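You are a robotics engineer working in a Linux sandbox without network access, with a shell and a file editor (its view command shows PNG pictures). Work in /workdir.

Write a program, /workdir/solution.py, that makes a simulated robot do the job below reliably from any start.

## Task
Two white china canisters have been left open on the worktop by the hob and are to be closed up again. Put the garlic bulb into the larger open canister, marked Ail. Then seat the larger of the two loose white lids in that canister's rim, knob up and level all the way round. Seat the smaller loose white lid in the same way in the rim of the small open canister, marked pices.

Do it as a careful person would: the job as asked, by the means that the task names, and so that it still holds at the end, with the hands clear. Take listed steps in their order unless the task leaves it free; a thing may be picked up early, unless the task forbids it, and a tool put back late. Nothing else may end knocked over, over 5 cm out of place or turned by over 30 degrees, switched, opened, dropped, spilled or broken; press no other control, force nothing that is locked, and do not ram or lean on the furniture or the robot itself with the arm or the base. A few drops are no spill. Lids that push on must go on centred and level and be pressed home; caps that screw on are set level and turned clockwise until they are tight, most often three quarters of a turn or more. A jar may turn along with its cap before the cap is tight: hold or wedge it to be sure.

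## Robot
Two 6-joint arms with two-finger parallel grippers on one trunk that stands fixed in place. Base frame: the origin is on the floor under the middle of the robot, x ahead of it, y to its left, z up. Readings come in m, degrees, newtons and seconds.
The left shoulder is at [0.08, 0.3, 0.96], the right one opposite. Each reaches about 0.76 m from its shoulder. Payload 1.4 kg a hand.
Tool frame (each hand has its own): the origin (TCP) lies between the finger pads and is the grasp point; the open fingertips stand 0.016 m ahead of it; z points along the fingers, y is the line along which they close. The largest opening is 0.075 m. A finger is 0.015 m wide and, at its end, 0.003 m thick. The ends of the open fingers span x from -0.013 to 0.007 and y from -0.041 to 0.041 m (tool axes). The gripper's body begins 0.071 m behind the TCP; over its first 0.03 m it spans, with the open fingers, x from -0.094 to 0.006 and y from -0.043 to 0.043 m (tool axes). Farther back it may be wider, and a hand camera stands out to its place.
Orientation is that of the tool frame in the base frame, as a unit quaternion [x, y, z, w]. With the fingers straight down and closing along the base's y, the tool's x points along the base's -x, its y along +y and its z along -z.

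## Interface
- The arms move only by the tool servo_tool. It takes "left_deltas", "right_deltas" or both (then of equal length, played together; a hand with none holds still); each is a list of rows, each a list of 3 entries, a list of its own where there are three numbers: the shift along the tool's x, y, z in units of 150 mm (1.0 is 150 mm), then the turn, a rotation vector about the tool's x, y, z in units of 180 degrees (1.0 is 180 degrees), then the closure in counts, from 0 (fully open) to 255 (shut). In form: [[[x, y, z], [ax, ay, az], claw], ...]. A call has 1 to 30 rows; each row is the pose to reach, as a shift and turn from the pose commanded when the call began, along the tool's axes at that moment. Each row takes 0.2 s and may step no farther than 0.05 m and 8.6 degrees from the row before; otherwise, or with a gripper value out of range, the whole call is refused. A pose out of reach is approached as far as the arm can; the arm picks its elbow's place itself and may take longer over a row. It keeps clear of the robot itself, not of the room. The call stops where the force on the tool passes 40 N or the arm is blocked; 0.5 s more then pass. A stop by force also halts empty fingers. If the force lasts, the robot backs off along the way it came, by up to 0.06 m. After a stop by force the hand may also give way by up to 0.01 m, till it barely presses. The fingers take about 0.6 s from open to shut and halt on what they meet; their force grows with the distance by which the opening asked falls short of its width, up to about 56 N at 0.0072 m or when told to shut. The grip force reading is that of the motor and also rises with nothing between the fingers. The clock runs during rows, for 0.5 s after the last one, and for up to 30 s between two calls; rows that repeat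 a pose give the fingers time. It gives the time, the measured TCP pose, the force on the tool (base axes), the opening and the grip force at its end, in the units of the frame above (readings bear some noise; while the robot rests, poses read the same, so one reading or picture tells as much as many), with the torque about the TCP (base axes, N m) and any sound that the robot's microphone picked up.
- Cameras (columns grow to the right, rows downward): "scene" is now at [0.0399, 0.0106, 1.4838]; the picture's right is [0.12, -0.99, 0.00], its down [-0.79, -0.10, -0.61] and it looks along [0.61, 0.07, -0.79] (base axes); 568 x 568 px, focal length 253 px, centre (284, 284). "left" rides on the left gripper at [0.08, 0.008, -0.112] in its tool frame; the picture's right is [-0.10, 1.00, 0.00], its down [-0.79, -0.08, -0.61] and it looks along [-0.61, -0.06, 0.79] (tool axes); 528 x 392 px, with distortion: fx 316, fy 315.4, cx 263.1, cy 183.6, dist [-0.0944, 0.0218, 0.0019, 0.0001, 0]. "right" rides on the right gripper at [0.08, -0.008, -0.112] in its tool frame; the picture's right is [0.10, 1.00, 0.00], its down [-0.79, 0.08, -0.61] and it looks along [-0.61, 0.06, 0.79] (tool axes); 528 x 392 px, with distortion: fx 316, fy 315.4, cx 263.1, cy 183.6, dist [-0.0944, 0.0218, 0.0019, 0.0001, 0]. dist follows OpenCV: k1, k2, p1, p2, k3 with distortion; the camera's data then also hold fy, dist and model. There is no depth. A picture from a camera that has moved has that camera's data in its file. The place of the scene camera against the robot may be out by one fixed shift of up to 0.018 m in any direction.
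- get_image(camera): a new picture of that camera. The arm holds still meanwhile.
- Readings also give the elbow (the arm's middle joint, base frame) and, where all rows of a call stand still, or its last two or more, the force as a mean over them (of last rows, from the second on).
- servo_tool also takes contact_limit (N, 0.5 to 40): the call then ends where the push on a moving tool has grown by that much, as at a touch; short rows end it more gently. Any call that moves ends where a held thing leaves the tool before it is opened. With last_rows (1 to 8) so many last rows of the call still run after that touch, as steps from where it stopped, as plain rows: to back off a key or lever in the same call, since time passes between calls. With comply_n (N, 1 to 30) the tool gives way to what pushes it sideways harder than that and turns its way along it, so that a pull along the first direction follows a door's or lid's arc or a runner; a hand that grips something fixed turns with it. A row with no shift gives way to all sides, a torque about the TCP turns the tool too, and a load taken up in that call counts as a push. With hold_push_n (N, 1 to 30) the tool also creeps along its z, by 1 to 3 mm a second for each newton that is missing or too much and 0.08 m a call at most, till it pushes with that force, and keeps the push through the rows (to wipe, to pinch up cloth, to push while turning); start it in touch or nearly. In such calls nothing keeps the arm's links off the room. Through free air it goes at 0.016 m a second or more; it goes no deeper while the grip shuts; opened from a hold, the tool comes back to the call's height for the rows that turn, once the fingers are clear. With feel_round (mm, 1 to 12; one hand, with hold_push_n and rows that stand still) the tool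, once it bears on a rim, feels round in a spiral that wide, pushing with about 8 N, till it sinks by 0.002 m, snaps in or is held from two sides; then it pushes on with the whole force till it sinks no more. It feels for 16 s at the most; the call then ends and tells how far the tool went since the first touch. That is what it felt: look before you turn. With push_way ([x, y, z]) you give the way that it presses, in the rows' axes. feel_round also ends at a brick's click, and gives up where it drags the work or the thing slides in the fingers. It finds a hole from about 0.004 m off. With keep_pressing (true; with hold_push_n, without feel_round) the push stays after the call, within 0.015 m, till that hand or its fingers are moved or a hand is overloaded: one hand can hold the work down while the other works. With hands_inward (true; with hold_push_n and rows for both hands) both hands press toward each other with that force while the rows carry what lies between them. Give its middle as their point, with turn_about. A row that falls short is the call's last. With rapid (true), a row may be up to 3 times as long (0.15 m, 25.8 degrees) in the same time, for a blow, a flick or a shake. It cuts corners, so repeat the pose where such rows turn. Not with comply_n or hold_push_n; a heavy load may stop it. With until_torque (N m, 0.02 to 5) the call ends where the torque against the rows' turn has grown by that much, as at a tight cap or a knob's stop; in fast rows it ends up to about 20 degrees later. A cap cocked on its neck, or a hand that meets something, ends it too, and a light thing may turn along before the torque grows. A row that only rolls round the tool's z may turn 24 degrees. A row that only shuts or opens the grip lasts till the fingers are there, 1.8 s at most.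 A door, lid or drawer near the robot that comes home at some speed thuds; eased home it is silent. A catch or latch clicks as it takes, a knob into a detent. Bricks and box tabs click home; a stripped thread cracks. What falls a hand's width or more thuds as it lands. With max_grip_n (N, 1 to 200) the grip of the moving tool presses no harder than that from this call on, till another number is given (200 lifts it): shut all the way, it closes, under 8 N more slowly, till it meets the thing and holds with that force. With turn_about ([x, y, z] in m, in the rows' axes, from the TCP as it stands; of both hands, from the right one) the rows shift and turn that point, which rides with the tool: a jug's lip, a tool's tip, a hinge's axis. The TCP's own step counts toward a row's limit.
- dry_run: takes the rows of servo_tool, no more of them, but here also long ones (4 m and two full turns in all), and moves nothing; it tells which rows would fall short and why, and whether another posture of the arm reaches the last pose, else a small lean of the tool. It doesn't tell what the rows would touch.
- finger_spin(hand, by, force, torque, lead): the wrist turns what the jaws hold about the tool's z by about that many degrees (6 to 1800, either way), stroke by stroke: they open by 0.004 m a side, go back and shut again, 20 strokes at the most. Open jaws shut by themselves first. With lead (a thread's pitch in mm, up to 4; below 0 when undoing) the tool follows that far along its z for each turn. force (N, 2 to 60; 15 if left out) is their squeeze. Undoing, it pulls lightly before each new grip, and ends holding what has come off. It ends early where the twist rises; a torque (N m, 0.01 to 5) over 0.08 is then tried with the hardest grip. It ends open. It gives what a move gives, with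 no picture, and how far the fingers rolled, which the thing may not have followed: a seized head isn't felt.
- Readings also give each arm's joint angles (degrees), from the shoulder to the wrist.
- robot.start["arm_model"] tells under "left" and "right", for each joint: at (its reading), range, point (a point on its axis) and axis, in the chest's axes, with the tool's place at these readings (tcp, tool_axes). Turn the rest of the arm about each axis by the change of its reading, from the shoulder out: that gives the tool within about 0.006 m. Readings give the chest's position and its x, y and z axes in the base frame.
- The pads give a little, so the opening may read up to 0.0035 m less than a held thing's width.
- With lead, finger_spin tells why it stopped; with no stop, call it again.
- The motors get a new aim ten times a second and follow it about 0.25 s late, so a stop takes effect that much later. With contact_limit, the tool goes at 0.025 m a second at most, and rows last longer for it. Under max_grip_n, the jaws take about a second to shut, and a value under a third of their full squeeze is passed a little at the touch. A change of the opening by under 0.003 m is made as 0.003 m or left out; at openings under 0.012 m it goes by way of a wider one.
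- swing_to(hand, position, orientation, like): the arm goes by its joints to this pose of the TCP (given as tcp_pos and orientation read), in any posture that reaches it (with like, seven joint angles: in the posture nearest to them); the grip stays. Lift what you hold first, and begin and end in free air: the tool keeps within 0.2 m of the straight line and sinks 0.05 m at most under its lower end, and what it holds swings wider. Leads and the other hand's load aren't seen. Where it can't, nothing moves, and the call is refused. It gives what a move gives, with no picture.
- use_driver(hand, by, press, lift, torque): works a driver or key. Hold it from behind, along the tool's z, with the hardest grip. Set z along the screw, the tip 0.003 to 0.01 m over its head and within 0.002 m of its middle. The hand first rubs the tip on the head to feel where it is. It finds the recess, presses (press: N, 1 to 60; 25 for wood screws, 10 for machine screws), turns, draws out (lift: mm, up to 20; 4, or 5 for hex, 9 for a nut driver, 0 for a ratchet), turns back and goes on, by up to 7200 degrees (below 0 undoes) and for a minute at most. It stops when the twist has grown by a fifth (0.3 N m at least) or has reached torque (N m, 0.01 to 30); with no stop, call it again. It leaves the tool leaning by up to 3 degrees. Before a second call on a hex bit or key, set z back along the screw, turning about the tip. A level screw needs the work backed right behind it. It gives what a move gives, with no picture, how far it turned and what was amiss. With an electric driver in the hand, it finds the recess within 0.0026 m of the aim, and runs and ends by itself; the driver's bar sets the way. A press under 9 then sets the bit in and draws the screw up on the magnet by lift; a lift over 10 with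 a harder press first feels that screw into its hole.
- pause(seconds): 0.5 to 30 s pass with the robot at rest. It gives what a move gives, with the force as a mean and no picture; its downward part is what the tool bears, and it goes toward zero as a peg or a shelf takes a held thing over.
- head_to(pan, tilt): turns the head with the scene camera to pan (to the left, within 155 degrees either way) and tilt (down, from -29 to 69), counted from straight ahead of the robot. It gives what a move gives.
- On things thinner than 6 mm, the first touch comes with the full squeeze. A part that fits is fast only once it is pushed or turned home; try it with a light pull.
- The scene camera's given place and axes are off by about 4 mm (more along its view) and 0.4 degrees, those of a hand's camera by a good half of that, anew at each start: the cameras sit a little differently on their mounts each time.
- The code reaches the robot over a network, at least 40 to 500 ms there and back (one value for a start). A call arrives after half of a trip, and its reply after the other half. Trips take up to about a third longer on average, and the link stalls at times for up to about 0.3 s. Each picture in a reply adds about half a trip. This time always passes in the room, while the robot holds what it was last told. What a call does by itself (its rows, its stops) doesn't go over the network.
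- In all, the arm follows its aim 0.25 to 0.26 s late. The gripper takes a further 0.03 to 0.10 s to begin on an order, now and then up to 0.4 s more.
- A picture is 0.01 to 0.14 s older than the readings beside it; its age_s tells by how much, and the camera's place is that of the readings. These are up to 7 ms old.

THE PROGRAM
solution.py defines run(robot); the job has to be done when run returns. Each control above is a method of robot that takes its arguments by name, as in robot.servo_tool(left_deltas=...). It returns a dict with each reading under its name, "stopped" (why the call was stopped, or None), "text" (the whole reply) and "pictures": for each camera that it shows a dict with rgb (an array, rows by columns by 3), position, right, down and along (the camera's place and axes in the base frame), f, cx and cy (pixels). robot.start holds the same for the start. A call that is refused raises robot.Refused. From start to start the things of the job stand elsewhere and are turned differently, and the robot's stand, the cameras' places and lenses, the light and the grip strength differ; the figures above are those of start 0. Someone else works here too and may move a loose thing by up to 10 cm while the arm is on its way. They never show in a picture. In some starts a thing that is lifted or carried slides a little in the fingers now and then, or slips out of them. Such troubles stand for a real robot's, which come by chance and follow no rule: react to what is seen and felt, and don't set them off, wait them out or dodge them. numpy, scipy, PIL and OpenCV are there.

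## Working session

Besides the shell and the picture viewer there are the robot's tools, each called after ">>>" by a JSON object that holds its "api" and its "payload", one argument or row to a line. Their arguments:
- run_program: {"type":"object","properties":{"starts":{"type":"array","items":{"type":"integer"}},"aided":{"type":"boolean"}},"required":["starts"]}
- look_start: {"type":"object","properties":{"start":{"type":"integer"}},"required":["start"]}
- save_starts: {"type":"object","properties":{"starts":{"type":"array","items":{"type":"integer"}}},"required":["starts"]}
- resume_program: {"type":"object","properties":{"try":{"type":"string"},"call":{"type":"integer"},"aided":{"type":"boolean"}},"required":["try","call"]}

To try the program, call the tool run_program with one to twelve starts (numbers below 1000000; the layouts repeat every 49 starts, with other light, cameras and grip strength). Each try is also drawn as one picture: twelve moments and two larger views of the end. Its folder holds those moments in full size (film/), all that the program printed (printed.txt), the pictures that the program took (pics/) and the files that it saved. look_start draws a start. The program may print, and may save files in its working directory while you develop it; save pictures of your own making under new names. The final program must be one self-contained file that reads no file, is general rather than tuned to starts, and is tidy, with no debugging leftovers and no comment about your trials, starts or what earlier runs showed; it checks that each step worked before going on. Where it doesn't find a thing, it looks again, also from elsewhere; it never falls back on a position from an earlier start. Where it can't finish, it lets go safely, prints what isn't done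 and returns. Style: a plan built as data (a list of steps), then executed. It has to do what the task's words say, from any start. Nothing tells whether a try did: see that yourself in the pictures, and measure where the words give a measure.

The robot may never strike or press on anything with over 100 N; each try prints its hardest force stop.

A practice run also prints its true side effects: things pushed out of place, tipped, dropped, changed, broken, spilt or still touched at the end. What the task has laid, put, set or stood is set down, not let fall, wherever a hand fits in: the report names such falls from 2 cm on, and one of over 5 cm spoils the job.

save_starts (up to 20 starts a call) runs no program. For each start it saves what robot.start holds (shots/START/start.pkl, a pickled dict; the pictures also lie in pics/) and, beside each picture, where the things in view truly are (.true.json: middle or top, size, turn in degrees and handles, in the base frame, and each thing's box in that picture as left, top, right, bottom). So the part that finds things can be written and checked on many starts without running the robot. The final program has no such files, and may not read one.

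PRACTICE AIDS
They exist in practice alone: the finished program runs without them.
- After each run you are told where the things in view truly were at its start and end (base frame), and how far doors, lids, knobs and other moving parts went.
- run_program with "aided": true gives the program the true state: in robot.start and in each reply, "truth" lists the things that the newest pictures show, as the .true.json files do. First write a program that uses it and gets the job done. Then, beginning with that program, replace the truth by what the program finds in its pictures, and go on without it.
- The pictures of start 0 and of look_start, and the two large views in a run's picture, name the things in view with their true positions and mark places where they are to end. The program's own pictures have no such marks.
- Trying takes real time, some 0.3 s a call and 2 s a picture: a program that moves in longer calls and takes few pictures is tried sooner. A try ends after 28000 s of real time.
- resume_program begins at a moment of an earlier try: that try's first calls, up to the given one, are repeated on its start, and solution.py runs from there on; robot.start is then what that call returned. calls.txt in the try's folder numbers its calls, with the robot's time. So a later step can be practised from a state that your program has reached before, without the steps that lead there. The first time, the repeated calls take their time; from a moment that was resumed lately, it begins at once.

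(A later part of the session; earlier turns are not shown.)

>>> {"api": "run_program", "payload": {
  "starts": [46,7,10,11,12,13,14,16,17,19],
  "aided": true
}}

```text
start 46: the program ran to its end; ended at 145 s after 52 calls; force stops 0; side effects: none; picture: runs/027_start46/film.png
truly, at the start (base frame, m): garlic bulb middle [0.789, 0.084, 0.926], turned 37.0 degrees; garlic canister middle [0.577, -0.189, 0.955], turned -134.0 degrees; garlic canister lid middle [0.536, -0.014, 0.918], turned -131.0 degrees; spice canister lid middle [0.672, 0.217, 0.918], turned 119.0 degrees; spice canister middle [0.711, -0.021, 0.944], turned 149.0 degrees; dishwasher start button middle [0.512, -0.327, 0.771], slid to -0.0 (shut 0.0, open 0.002); dishwasher program dial middle [0.503, -0.047, 0.777], turned to 0.0 degrees (shut 0.0, open 240.0); dishwasher power button middle [0.512, 0.013, 0.771], slid to -0.0 (shut 0.0, open 0.002); salt canister middle [0.73, -0.327, 0.955], turned -180.0 degrees; salt canister lid middle [0.73, -0.327, 1.022], turned -180.0 degrees
truly, at the end (base frame, m): garlic bulb middle [0.808, 0.095, 0.926], turned 33.0 degrees; garlic canister middle [0.577, -0.189, 0.955], turned -134.0 degrees; garlic canister lid middle [0.536, -0.014, 0.918], turned -131.0 degrees; spice canister lid middle [0.55, 0.097, 0.918], turned 90.0 degrees; spice canister middle [0.711, -0.021, 0.944], turned 149.0 degrees; salt canister lid middle [0.73, -0.327, 1.022], turned -180.0 degrees; salt canister middle [0.73, -0.327, 0.955], turned -180.0 degrees
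truly, parts that move: dishwasher start button slides from 0 (shut) to 2 (open) mm: -0 at the start, -0 to -0 on the way, -0 at the end; dishwasher program dial turns from 0 (shut) to 240 (open) degrees: 0 at the start, 0 to 0 on the way, 0 at the end; dishwasher power button slides from 0 (shut) to 2 (open) mm: -0 at the start, -0 to -0 on the way, -0 at the end
put the garlic into the large canister: the left hand didn't get hold of the garlic
put the garlic into the large canister: no hand can bring the garlic to the large canister
put the garlic into the large canister: no hand can bring the garlic to the large canister
put the garlic into the large canister: no hand can bring the garlic to the large canister
put the garlic into the large canister: no hand can bring the garlic to the large canister
put the garlic into the large canister: no hand can bring the garlic to the large canister
put the garlic into the large canister: no hand can bring the garlic to the large canister
put the garlic into the large canister: no hand can bring the garlic to the large canister
Not done: put the garlic into the large canister; seat the large lid on the large canister; seat the small lid on the small canister

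start 7: the program ran to its end; ended at 469 s after 197 calls; force stops 0; side effects: none; picture: runs/027_start7/film.png
truly, at the start (base frame, m): garlic bulb middle [0.487, 0.168, 0.926], turned -133.0 degrees; garlic canister middle [0.654, -0.117, 0.955], turned 11.0 degrees; garlic canister lid middle [0.505, -0.038, 0.918], turned -42.0 degrees; spice canister lid middle [0.392, 0.093, 0.918], turned -72.0 degrees; spice canister middle [0.706, 0.084, 0.944], turned -126.0 degrees; dishwasher program dial middle [0.495, -0.137, 0.777], turned to 0.0 degrees (shut 0.0, open 240.0); dishwasher power button middle [0.459, -0.089, 0.771], slid to -0.0 (shut 0.0, open 0.002); salt canister middle [0.794, -0.196, 0.955], turned -135.0 degrees; salt canister lid middle [0.794, -0.196, 1.022], turned -135.0 degrees
truly, at the end (base frame, m): garlic canister middle [0.654, -0.117, 0.955], turned 11.0 degrees; garlic canister lid middle [0.655, -0.119, 1.022], turned -79.0 degrees; spice canister lid middle [0.71, 0.082, 1.0], turned -36.0 degrees; spice canister middle [0.706, 0.084, 0.944], turned -125.0 degrees; dishwasher program dial middle [0.495, -0.137, 0.777], turned to 0.0 degrees (shut 0.0, open 240.0)
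truly, parts that move: dishwasher program dial turns from 0 (shut) to 240 (open) degrees: 0 at the start, 0 to 0 on the way, 0 at the end; dishwasher power button slides from 0 (shut) to 2 (open) mm: -0 at the start, -0 to -0 on the way, -0 at the end; dishwasher start button slides from 0 (shut) to 2 (open) mm: -0 at the start, -0 to -0 on the way, -0 at the end
seat the large lid on the large canister: the large lid isn't seated true
seat the large lid on the large canister: the large lid slipped out of the right hand
seat the large lid on the large canister: the right hand doesn't see the large canister where it was
seat the large lid on the large canister: the large lid isn't seated true

start 10: the program ran to its end; ended at 196 s after 94 calls; force stops 0; side effects: none; picture: runs/027_start10/film.png
truly, at the start (base frame, m): garlic bulb middle [0.677, 0.211, 0.926], turned 172.0 degrees; garlic canister middle [0.658, -0.1, 0.955], turned -72.0 degrees; garlic canister lid middle [0.518, -0.048, 0.918], turned -45.0 degrees; spice canister lid middle [0.453, 0.022, 0.918], turned 47.0 degrees; spice canister middle [0.61, 0.091, 0.944], turned 168.0 degrees; dishwasher program dial middle [0.53, -0.102, 0.777], turned to 0.0 degrees (shut 0.0, open 240.0); dishwasher power button middle [0.494, -0.053, 0.771], slid to -0.0 (shut 0.0, open 0.002); salt canister middle [0.822, -0.168, 0.955], turned -135.0 degrees
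truly, at the end (base frame, m): garlic canister middle [0.658, -0.1, 0.955], turned -72.0 degrees; garlic canister lid middle [0.657, -0.101, 1.022], turned -70.0 degrees; spice canister lid middle [0.613, 0.089, 1.0], turned 77.0 degrees; spice canister middle [0.61, 0.091, 0.944], turned 168.0 degrees
truly, parts that move: dishwasher program dial turns from 0 (shut) to 240 (open) degrees: 0 at the start, 0 to 0 on the way, 0 at the end; dishwasher power button slides from 0 (shut) to 2 (open) mm: -0 at the start, -0 to -0 on the way, -0 at the end; dishwasher start button slides from 0 (shut) to 2 (open) mm: -0 at the start, -0 to -0 on the way, -0 at the end

start 11: the program ran to its end; ended at 193 s after 89 calls; force stops 0; side effects: none; picture: runs/027_start11/film.png
truly, at the start (base frame, m): garlic bulb middle [0.596, 0.334, 0.926], turned -47.0 degrees; garlic canister middle [0.697, 0.049, 0.955], turned -151.0 degrees; garlic canister lid middle [0.494, 0.078, 0.918], turned 158.0 degrees; spice canister lid middle [0.51, 0.272, 0.918], turned 144.0 degrees; spice canister middle [0.621, 0.218, 0.944], turned -59.0 degrees; dishwasher program dial middle [0.459, -0.031, 0.777], turned to 0.0 degrees (shut 0.0, open 240.0); dishwasher start button middle [0.664, -0.223, 0.771], slid to -0.0 (shut 0.0, open 0.002)
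truly, at the end (base frame, m): garlic canister middle [0.697, 0.049, 0.955], turned -151.0 degrees; garlic canister lid middle [0.697, 0.05, 1.022], turned 125.0 degrees; spice canister lid middle [0.622, 0.218, 1.0], turned 122.0 degrees; spice canister middle [0.621, 0.218, 0.944], turned -59.0 degrees
truly, parts that move: dishwasher program dial turns from 0 (shut) to 240 (open) degrees: 0 at the start, 0 to 0 on the way, 0 at the end; dishwasher start button slides from 0 (shut) to 2 (open) mm: -0 at the start, -0 to -0 on the way, -0 at the end; dishwasher power button slides from 0 (shut) to 2 (open) mm: -0 at the start, -0 to -0 on the way, -0 at the end

start 12: the program ran to its end; ended at 305 s after 135 calls; force stops 0; side effects: garlic canister was pushed out of place; garlic canister is still touched; picture: runs/027_start12/film.png
truly, at the start (base frame, m): garlic bulb middle [0.511, 0.344, 0.926], turned -38.0 degrees; garlic canister middle [0.564, -0.001, 0.955], turned 145.0 degrees; garlic canister lid middle [0.442, 0.093, 0.918], turned 147.0 degrees; spice canister lid middle [0.35, 0.163, 0.918], turned 113.0 degrees; spice canister middle [0.565, 0.238, 0.944], turned 31.0 degrees; dishwasher program dial middle [0.459, -0.031, 0.777], turned to 0.0 degrees (shut 0.0, open 240.0); dishwasher start button middle [0.664, -0.223, 0.771], slid to -0.0 (shut 0.0, open 0.002); bottle of apple juice middle [0.738, 0.202, 1.0], turned -164.0 degrees; bottle of walnut oil middle [0.783, 0.264, 0.985], turned -110.0 degrees
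truly, at the end (base frame, m): garlic canister middle [0.312, 0.349, 1.043], turned -174.0 degrees; garlic canister lid middle [0.442, 0.093, 0.918], turned 147.0 degrees; spice canister lid middle [0.35, 0.163, 0.918], turned 113.0 degrees; spice canister middle [0.564, 0.242, 0.944], turned 26.0 degrees
truly, parts that move: dishwasher program dial turns from 0 (shut) to 240 (open) degrees: 0 at the start, 0 to 0 on the way, 0 at the end; dishwasher start button slides from 0 (shut) to 2 (open) mm: -0 at the start, -0 to -0 on the way, -0 at the end; dishwasher power button slides from 0 (shut) to 2 (open) mm: -0 at the start, -0 to -0 on the way, -0 at the end
seat the large lid on the large canister: the large canister isn't to be seen
seat the large lid on the large canister: the large canister isn't to be seen
seat the large lid on the large canister: the large canister isn't to be seen
seat the large lid on the large canister: the large canister isn't to be seen
seat the large lid on the large canister: the large canister isn't to be seen
seat the large lid on the large canister: the large canister isn't to be seen
seat the large lid on the large canister: the large canister isn't to be seen
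seat the large lid on the large canister: the large canister isn't to be seen
Not done: seat the large lid on the large canister; seat the small lid on the small canister

start 13: the program ran to its end; ended at 225 s after 96 calls; force stops 0; side effects: none; picture: runs/027_start13/film.png
truly, at the start (base frame, m): garlic bulb middle [0.638, 0.313, 0.926], turned -154.0 degrees; garlic canister middle [0.643, -0.152, 0.955], turned -145.0 degrees; garlic canister lid middle [0.507, -0.039, 0.918], turned -108.0 degrees; spice canister lid middle [0.496, 0.156, 0.918], turned 58.0 degrees; spice canister middle [0.626, 0.109, 0.944], turned -65.0 degrees; dishwasher program dial middle [0.53, -0.102, 0.777], turned to 0.0 degrees (shut 0.0, open 240.0); dishwasher power button middle [0.494, -0.053, 0.771], slid to -0.0 (shut 0.0, open 0.002); salt canister middle [0.814, -0.176, 0.955], turned -135.0 degrees
truly, at the end (base frame, m): garlic canister middle [0.643, -0.152, 0.955], turned -145.0 degrees; garlic canister lid middle [0.643, -0.153, 1.022], turned -145.0 degrees; spice canister lid middle [0.629, 0.108, 1.0], turned 25.0 degrees; spice canister middle [0.626, 0.109, 0.944], turned -65.0 degrees
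truly, parts that move: dishwasher program dial turns from 0 (shut) to 240 (open) degrees: 0 at the start, 0 to 0 on the way, 0 at the end; dishwasher power button slides from 0 (shut) to 2 (open) mm: -0 at the start, -0 to -0 on the way, -0 at the end; dishwasher start button slides from 0 (shut) to 2 (open) mm: -0 at the start, -0 to -0 on the way, -0 at the end
seat the large lid on the large canister: the right hand doesn't see the large lid where it was

start 14: the program ran to its end; ended at 215 s after 90 calls; force stops 0; side effects: none; picture: runs/027_start14/film.png
truly, at the start (base frame, m): garlic bulb middle [0.678, 0.231, 0.926], turned -165.0 degrees; garlic canister middle [0.58, -0.119, 0.955], turned 48.0 degrees; garlic canister lid middle [0.461, 0.027, 0.918], turned -2.0 degrees; spice canister lid middle [0.536, 0.146, 0.918], turned 143.0 degrees; spice canister middle [0.679, 0.068, 0.944], turned 29.0 degrees; dishwasher program dial middle [0.53, -0.102, 0.777], turned to 0.0 degrees (shut 0.0, open 240.0); dishwasher power button middle [0.494, -0.053, 0.771], slid to -0.0 (shut 0.0, open 0.002)
truly, at the end (base frame, m): garlic canister middle [0.58, -0.119, 0.955], turned 48.0 degrees; garlic canister lid middle [0.58, -0.12, 1.022], turned -41.0 degrees; spice canister lid middle [0.68, 0.068, 1.0], turned 118.0 degrees; spice canister middle [0.679, 0.068, 0.944], turned 30.0 degrees
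truly, parts that move: dishwasher program dial turns from 0 (shut) to 240 (open) degrees: 0 at the start, 0 to 0 on the way, 0 at the end; dishwasher power button slides from 0 (shut) to 2 (open) mm: -0 at the start, -0 to -0 on the way, -0 at the end; dishwasher start button slides from 0 (shut) to 2 (open) mm: -0 at the start, -0 to -0 on the way, -0 at the end

start 16: the program ran to its end; ended at 260 s after 107 calls; force stops 0; side effects: none; picture: runs/027_start16/film.png
truly, at the start (base frame, m): garlic bulb middle [0.485, 0.228, 0.926], turned 34.0 degrees; garlic canister middle [0.638, -0.191, 0.955], turned 135.0 degrees; garlic canister lid middle [0.501, -0.062, 0.918], turned -150.0 degrees; spice canister lid middle [0.519, 0.14, 0.918], turned 47.0 degrees; spice canister middle [0.6, 0.046, 0.944], turned 105.0 degrees; dishwasher program dial middle [0.459, -0.102, 0.777], turned to 0.0 degrees (shut 0.0, open 240.0); dishwasher power button middle [0.423, -0.053, 0.771], slid to -0.0 (shut 0.0, open 0.002)
truly, at the end (base frame, m): garlic canister middle [0.638, -0.191, 0.955], turned 135.0 degrees; garlic canister lid middle [0.638, -0.191, 1.022], turned -135.0 degrees; spice canister lid middle [0.601, 0.045, 1.0], turned 17.0 degrees; spice canister middle [0.6, 0.046, 0.944], turned 105.0 degrees; dishwasher program dial middle [0.459, -0.102, 0.777], turned to 0.0 degrees (shut 0.0, open 240.0)
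truly, parts that move: dishwasher program dial turns from 0 (shut) to 240 (open) degrees: 0 at the start, 0 to 0 on the way, 0 at the end; dishwasher power button slides from 0 (shut) to 2 (open) mm: -0 at the start, -0 to -0 on the way, -0 at the end; dishwasher start button slides from 0 (shut) to 2 (open) mm: -0 at the start, -0 to -0 on the way, -0 at the end
seat the small lid on the small canister: the left hand doesn't see the small lid where it was

start 17: the program ran to its end; ended at 293 s after 114 calls; force stops 0; side effects: none; picture: runs/027_start17/film.png
truly, at the start (base frame, m): garlic bulb middle [0.592, 0.245, 0.926], turned 8.0 degrees; garlic canister middle [0.675, -0.139, 0.955], turned 142.0 degrees; garlic canister lid middle [0.502, -0.076, 0.918], turned 62.0 degrees; spice canister lid middle [0.542, 0.119, 0.918], turned 144.0 degrees; spice canister middle [0.673, 0.091, 0.944], turned -85.0 degrees; dishwasher program dial middle [0.459, -0.102, 0.777], turned to 0.0 degrees (shut 0.0, open 240.0); dishwasher power button middle [0.423, -0.053, 0.771], slid to -0.0 (shut 0.0, open 0.002)
truly, at the end (base frame, m): garlic canister middle [0.675, -0.139, 0.955], turned 142.0 degrees; garlic canister lid middle [0.674, -0.139, 1.022], turned 52.0 degrees; spice canister lid middle [0.674, 0.09, 1.0], turned -175.0 degrees; spice canister middle [0.673, 0.091, 0.944], turned -85.0 degrees; dishwasher program dial middle [0.459, -0.102, 0.777], turned to 0.0 degrees (shut 0.0, open 240.0)
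truly, parts that move: dishwasher program dial turns from 0 (shut) to 240 (open) degrees: 0 at the start, 0 to 0 on the way, 0 at the end; dishwasher power button slides from 0 (shut) to 2 (open) mm: -0 at the start, -0 to -0 on the way, -0 at the end; dishwasher start button slides from 0 (shut) to 2 (open) mm: -0 at the start, -0 to -0 on the way, -0 at the end

start 19: the program ran to its end; ended at 383 s after 147 calls; force stops 0; side effects: none; picture: runs/027_start19/film.png
truly, at the start (base frame, m): garlic bulb middle [0.73, 0.19, 0.926], turned -93.0 degrees; garlic canister middle [0.752, -0.131, 0.955], turned 61.0 degrees; garlic canister lid middle [0.512, -0.1, 0.918], turned -64.0 degrees; spice canister lid middle [0.556, 0.045, 0.918], turned -165.0 degrees; spice canister middle [0.682, -0.008, 0.944], turned 23.0 degrees; dishwasher power button middle [0.565, -0.195, 0.771], slid to -0.0 (shut 0.0, open 0.002); dishwasher program dial middle [0.601, -0.243, 0.777], turned to 0.0 degrees (shut 0.0, open 240.0)
truly, at the end (base frame, m): garlic bulb middle [0.757, -0.126, 0.93], turned -170.0 degrees; garlic canister middle [0.752, -0.131, 0.955], turned 61.0 degrees; garlic canister lid middle [0.75, -0.132, 1.022], turned -117.0 degrees; spice canister lid middle [0.684, -0.007, 1.0], turned -156.0 degrees; spice canister middle [0.682, -0.008, 0.944], turned 23.0 degrees; dishwasher power button middle [0.565, -0.195, 0.771], slid to -0.0 (shut 0.0, open 0.002); dishwasher program dial middle [0.601, -0.243, 0.777], turned to 0.0 degrees (shut 0.0, open 240.0)
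truly, parts that move: dishwasher power button slides from 0 (shut) to 2 (open) mm: -0 at the start, -0 to -0 on the way, -0 at the end; dishwasher program dial turns from 0 (shut) to 240 (open) degrees: 0 at the start, 0 to 0 on the way, 0 at the end; dishwasher start button slides from 0 (shut) to 2 (open) mm: -0 at the start, -0 to -0 on the way, -0 at the end
put the garlic into the large canister: no hand can bring the garlic to the large canister
seat the small lid on the small canister: the small lid slipped out of the right hand
seat the small lid on the small canister: the small lid slipped out of the right hand
```

```bash
cd /workdir; ls runs | tail -20; cat dev/r.sh; cat dev/v.sh; cat dev/t.sh; dev/r.sh 027
```

```text
024_start46
025_start46
026_start0
026_start1
026_start3
026_start4
026_start46
026_start6
026_start7
026_start9
027_start10
027_start11
027_start12
027_start13
027_start14
027_start16
027_start17
027_start19
027_start46
027_start7
#!/bin/bash
# summary of runs: r.sh PREFIX
for d in /workdir/runs/$1*; do python3 - $d <<'P'
import sys,re
d=sys.argv[1];L=open(d+'/dbg.txt').read().split('\n');out=[];last=None
for l in L:
    l=re.sub(r' +',' ',l).replace('[ ','[')
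    if 'REL' in l: last=re.sub(r'.*REL est ','',re.sub(r' can \[.*','',l))
    elif 'PLAN' in l or 'TROUBLE' in l:
        if last: out.append('      '+last);last=None
        m=re.sub(r' off axis.*?(None|\(array.*)',lambda m:'' if m.group(1)=='None' else ' STAGE',l.replace('PLAN ','').replace(' off bearing',' ob'))
        if not out or m.split('] ',1)[1]!=out[-1].split('] ',1)[-1]: out.append(m[:130])
if last: out.append('      '+last)
print('==',d.split('/')[-1]);print('\n'.join(out))
P
done
#!/bin/bash
# brief view of a run: v.sh RUNDIR [from] [to] ; S=1 shows sends
awk -v a=${2:-0} -v b=${3:-9999} '{n=substr($1,2)+0} n>=a&&n<=b' /workdir/runs/$1*/dbg.txt | { if [ -z "$S" ]; then grep -v "send.* err" ; else cat; fi; } | sed -E 's/ +/ /g; s/\[ /[/g; s/ z \[[^]]*\]//; s/ can \[.*//; s/twist \[[^]]*\] //' | cut -c1-${W:-200}
#!/bin/bash
# context of each trouble: t.sh RUN [lines before]
for d in /workdir/runs/$1*; do echo "== $(basename $d)"; grep -v "send" $d/dbg.txt | sed -E 's/ +/ /g; s/\[ /[/g; s/ z \[[^]]*\]//; s/ can \[.*//; s/twist \[[^]]*\] //' | grep -B${2:-4} TROUBLE | cut -c1-${W:-190}; done
== 027_start10
[9 30s] garlic cost 7.1 left grip 2/0 way [-7.8 53. ] ob -0
[37 92s] large lid cost 3.0 right grip 2/0 way [40.7 56. ] ob 12
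      [-1.9 -1.3 0.1] lean 0.5 dyaw 1 TRUE [-1. -1. -0.5] lean 0 dyaw 2
[68 149s] small lid cost 1.2 left grip 2/0 way [-40.5 53. ] ob -6
      [0.5 -0.2 0.5] lean 0.2 dyaw -1 TRUE [3. -2. -0.5] lean 0 dyaw -1
== 027_start11
[9 30s] garlic cost 3.1 left grip 2/0 way [-2.5 53. ] ob -6
[33 88s] large lid cost 7.6 left grip 2/0 way [9.7 56. ] ob 36
      [1.7 -1. -0.7] lean 0.5 dyaw 2 TRUE [0. 1. -0.5] lean 0 dyaw 6
[62 146s] small lid cost 0.4 left grip 2/0 way [2.2 46. ] ob 6
      [-0.4 1. 0.1] lean 1.2 dyaw 1 TRUE [1. 0. -0.5] lean 0 dyaw 1
== 027_start12
[9 30s] garlic cost 1.1 left grip 2/0 way [5.1 53. ] ob 0
[44 115s] TROUBLE the large canister isn't to be seen
== 027_start13
[9 32s] garlic cost 10.8 left grip 2/0 way [0.9 53. ] ob -0
[37 102s] large lid cost 1.5 right grip 2/0 way [35.8 56. ] ob 6
[39 108s] TROUBLE the right hand doesn't see the large lid where it was
[43 118s] large lid cost 1.3 right grip 2/0 way [47.5 53. ] ob 18
      [0.5 -0.6 0. ] lean 0.6 dyaw 1 TRUE [0. -1. -0.5] lean 0 dyaw 0
[70 172s] small lid cost 1.9 left grip 2/0 way [4.6 56. ] ob 24
      [3.2 -1.4 -0. ] lean 1.1 dyaw -1 TRUE [3. -1. -0.5] lean 0 dyaw 0
== 027_start14
[9 32s] garlic cost 1.7 left grip 2/0 way [-6.4 53. ] ob 0
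[34 95s] large lid cost 0.4 right grip 2/0 way [44.6 46. ] ob 6
      [-1.3 -0.8 -0.7] lean 0.4 dyaw -1 TRUE [0. -1. -0.5] lean 0 dyaw 1
[62 152s] small lid cost 3.1 left grip 2/0 way [-0.2 56. ] ob 18
      [-2.5 1.8 -0.9] lean 2.4 dyaw -1 TRUE [1. 0. -0.5] lean 0 dyaw -2
== 027_start16
[9 32s] garlic cost 5.2 right grip 8/0 way [44.2 56. ] ob -6
[40 113s] large lid cost 1.1 right grip 2/0 way [15.6 50. ] ob -12
      [-1. -0.8 -0.1] lean 0.6 dyaw 0 TRUE [0. 0. -0.5] lean 0 dyaw 0
[69 180s] small lid cost 1.0 left grip 2/0 way [-6.6 50. ] ob 12
[71 186s] TROUBLE the left hand doesn't see the small lid where it was
[75 196s] small lid cost 0.9 left grip 2/0 way [-2.6 50. ] ob 6
      [-0.1 0.4 -0.3] lean 0.3 dyaw 1 TRUE [1. -1. -0.5] lean 0 dyaw 2
== 027_start17
[9 30s] garlic cost 9.1 left grip 2/0 way [-5.7 53. ] ob -0 STAGE
[31 89s] garlic cost 1.9 right grip 2/0 way [17. 41.] ob -12
[55 159s] large lid cost 2.1 right grip 2/0 way [26.1 56. ] ob 0
      [-1.8 -1.2 0.3] lean 0.2 dyaw 1 TRUE [-1. 0. -0.5] lean 0 dyaw 0
[86 227s] small lid cost 3.1 left grip 2/0 way [-50.4 56. ] ob -30
      [-0.5 -0. -0.2] lean 0.5 dyaw 1 TRUE [1. -1. -0.5] lean 0 dyaw 0
== 027_start19
[9 31s] TROUBLE no hand can bring the garlic to the large canister
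[10 31s] garlic cost 21.2 left grip 2/0 way [-9. 56.] ob 0 STAGE
[34 119s] garlic cost 4.8 right grip 2/0 way [31.3 46. ] ob 12
[58 182s] large lid cost 10.5 right grip 2/0 way [59.8 56. ] ob 36
      [-3. -0.5 0.1] lean 0.3 dyaw 0 TRUE [-2. -1. -0.5] lean 0 dyaw 2
[88 251s] small lid cost 5.2 right grip 2/0 way [22.6 56. ] ob -12
[99 277s] TROUBLE the small lid slipped out of the right hand
[103 286s] small lid cost 5.1 right grip 2/0 way [19.3 56. ] ob -12
[114 312s] TROUBLE the small lid slipped out of the right hand
[118 321s] small lid cost 5.3 right grip 2/0 way [8.6 56. ] ob -18
      [1.1 1.1 0.4] lean 0.4 dyaw -0 TRUE [2. 1. -0.5] lean 0 dyaw 1
== 027_start46
[9 30s] small lid cost 6.3 left grip 2/0 way [-1.4 46. ] ob 6 STAGE
[32 76s] garlic cost 89.1 left grip 14/45 way [-34.3 74. ] ob -18 STAGE
[41 114s] TROUBLE the left hand didn't get hold of the garlic
[46 129s] TROUBLE no hand can bring the garlic to the large canister
== 027_start7
[9 29s] garlic cost 1.7 right grip 2/0 way [66.2 50. ] ob 18
[34 96s] large lid cost 1.7 right grip 2/0 way [49.1 56. ] ob 18
      [-3.8 -1.9 0.7] lean 0.5 dyaw -4 TRUE [-2. -1. -0.5] lean 0 dyaw -5
[60 156s] TROUBLE the large lid isn't seated true
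[64 165s] large lid cost 1.4 right grip 2/0 way [11.6 56. ] ob -6
      [-7.5 -4.2 36.8] lean 1.3 dyaw -4 TRUE [-8. -4. 36.5] lean 1 dyaw -5
[75 195s] TROUBLE the large lid slipped out of the right hand
[79 206s] large lid cost 1.4 right grip 2/0 way [5.2 56. ] ob -12
      [-0.7 -0.9 13.1] lean 1.0 dyaw -1 TRUE [0. -1. 12.5] lean 1 dyaw -1
[100 253s] TROUBLE the right hand doesn't see the large canister where it was
      [-5.1 -1.4 -0.5] lean 0.4 dyaw -1 TRUE [-5. -2. -0.5] lean 0 dyaw -1
[121 312s] TROUBLE the large lid isn't seated true
[125 320s] large lid cost 1.4 right grip 2/0 way [17.5 56. ] ob 0
      [1.3 -2.5 -0.1] lean 0.2 dyaw -1 TRUE [1. -2. -0.5] lean 0 dyaw 0
[156 391s] small lid cost 4.5 left grip 2/0 way [-56.9 56. ] ob -18
      [-0.1 -0.8 0.1] lean 0.2 dyaw 1 TRUE [4. -2. -0.5] lean 0 dyaw -1
```

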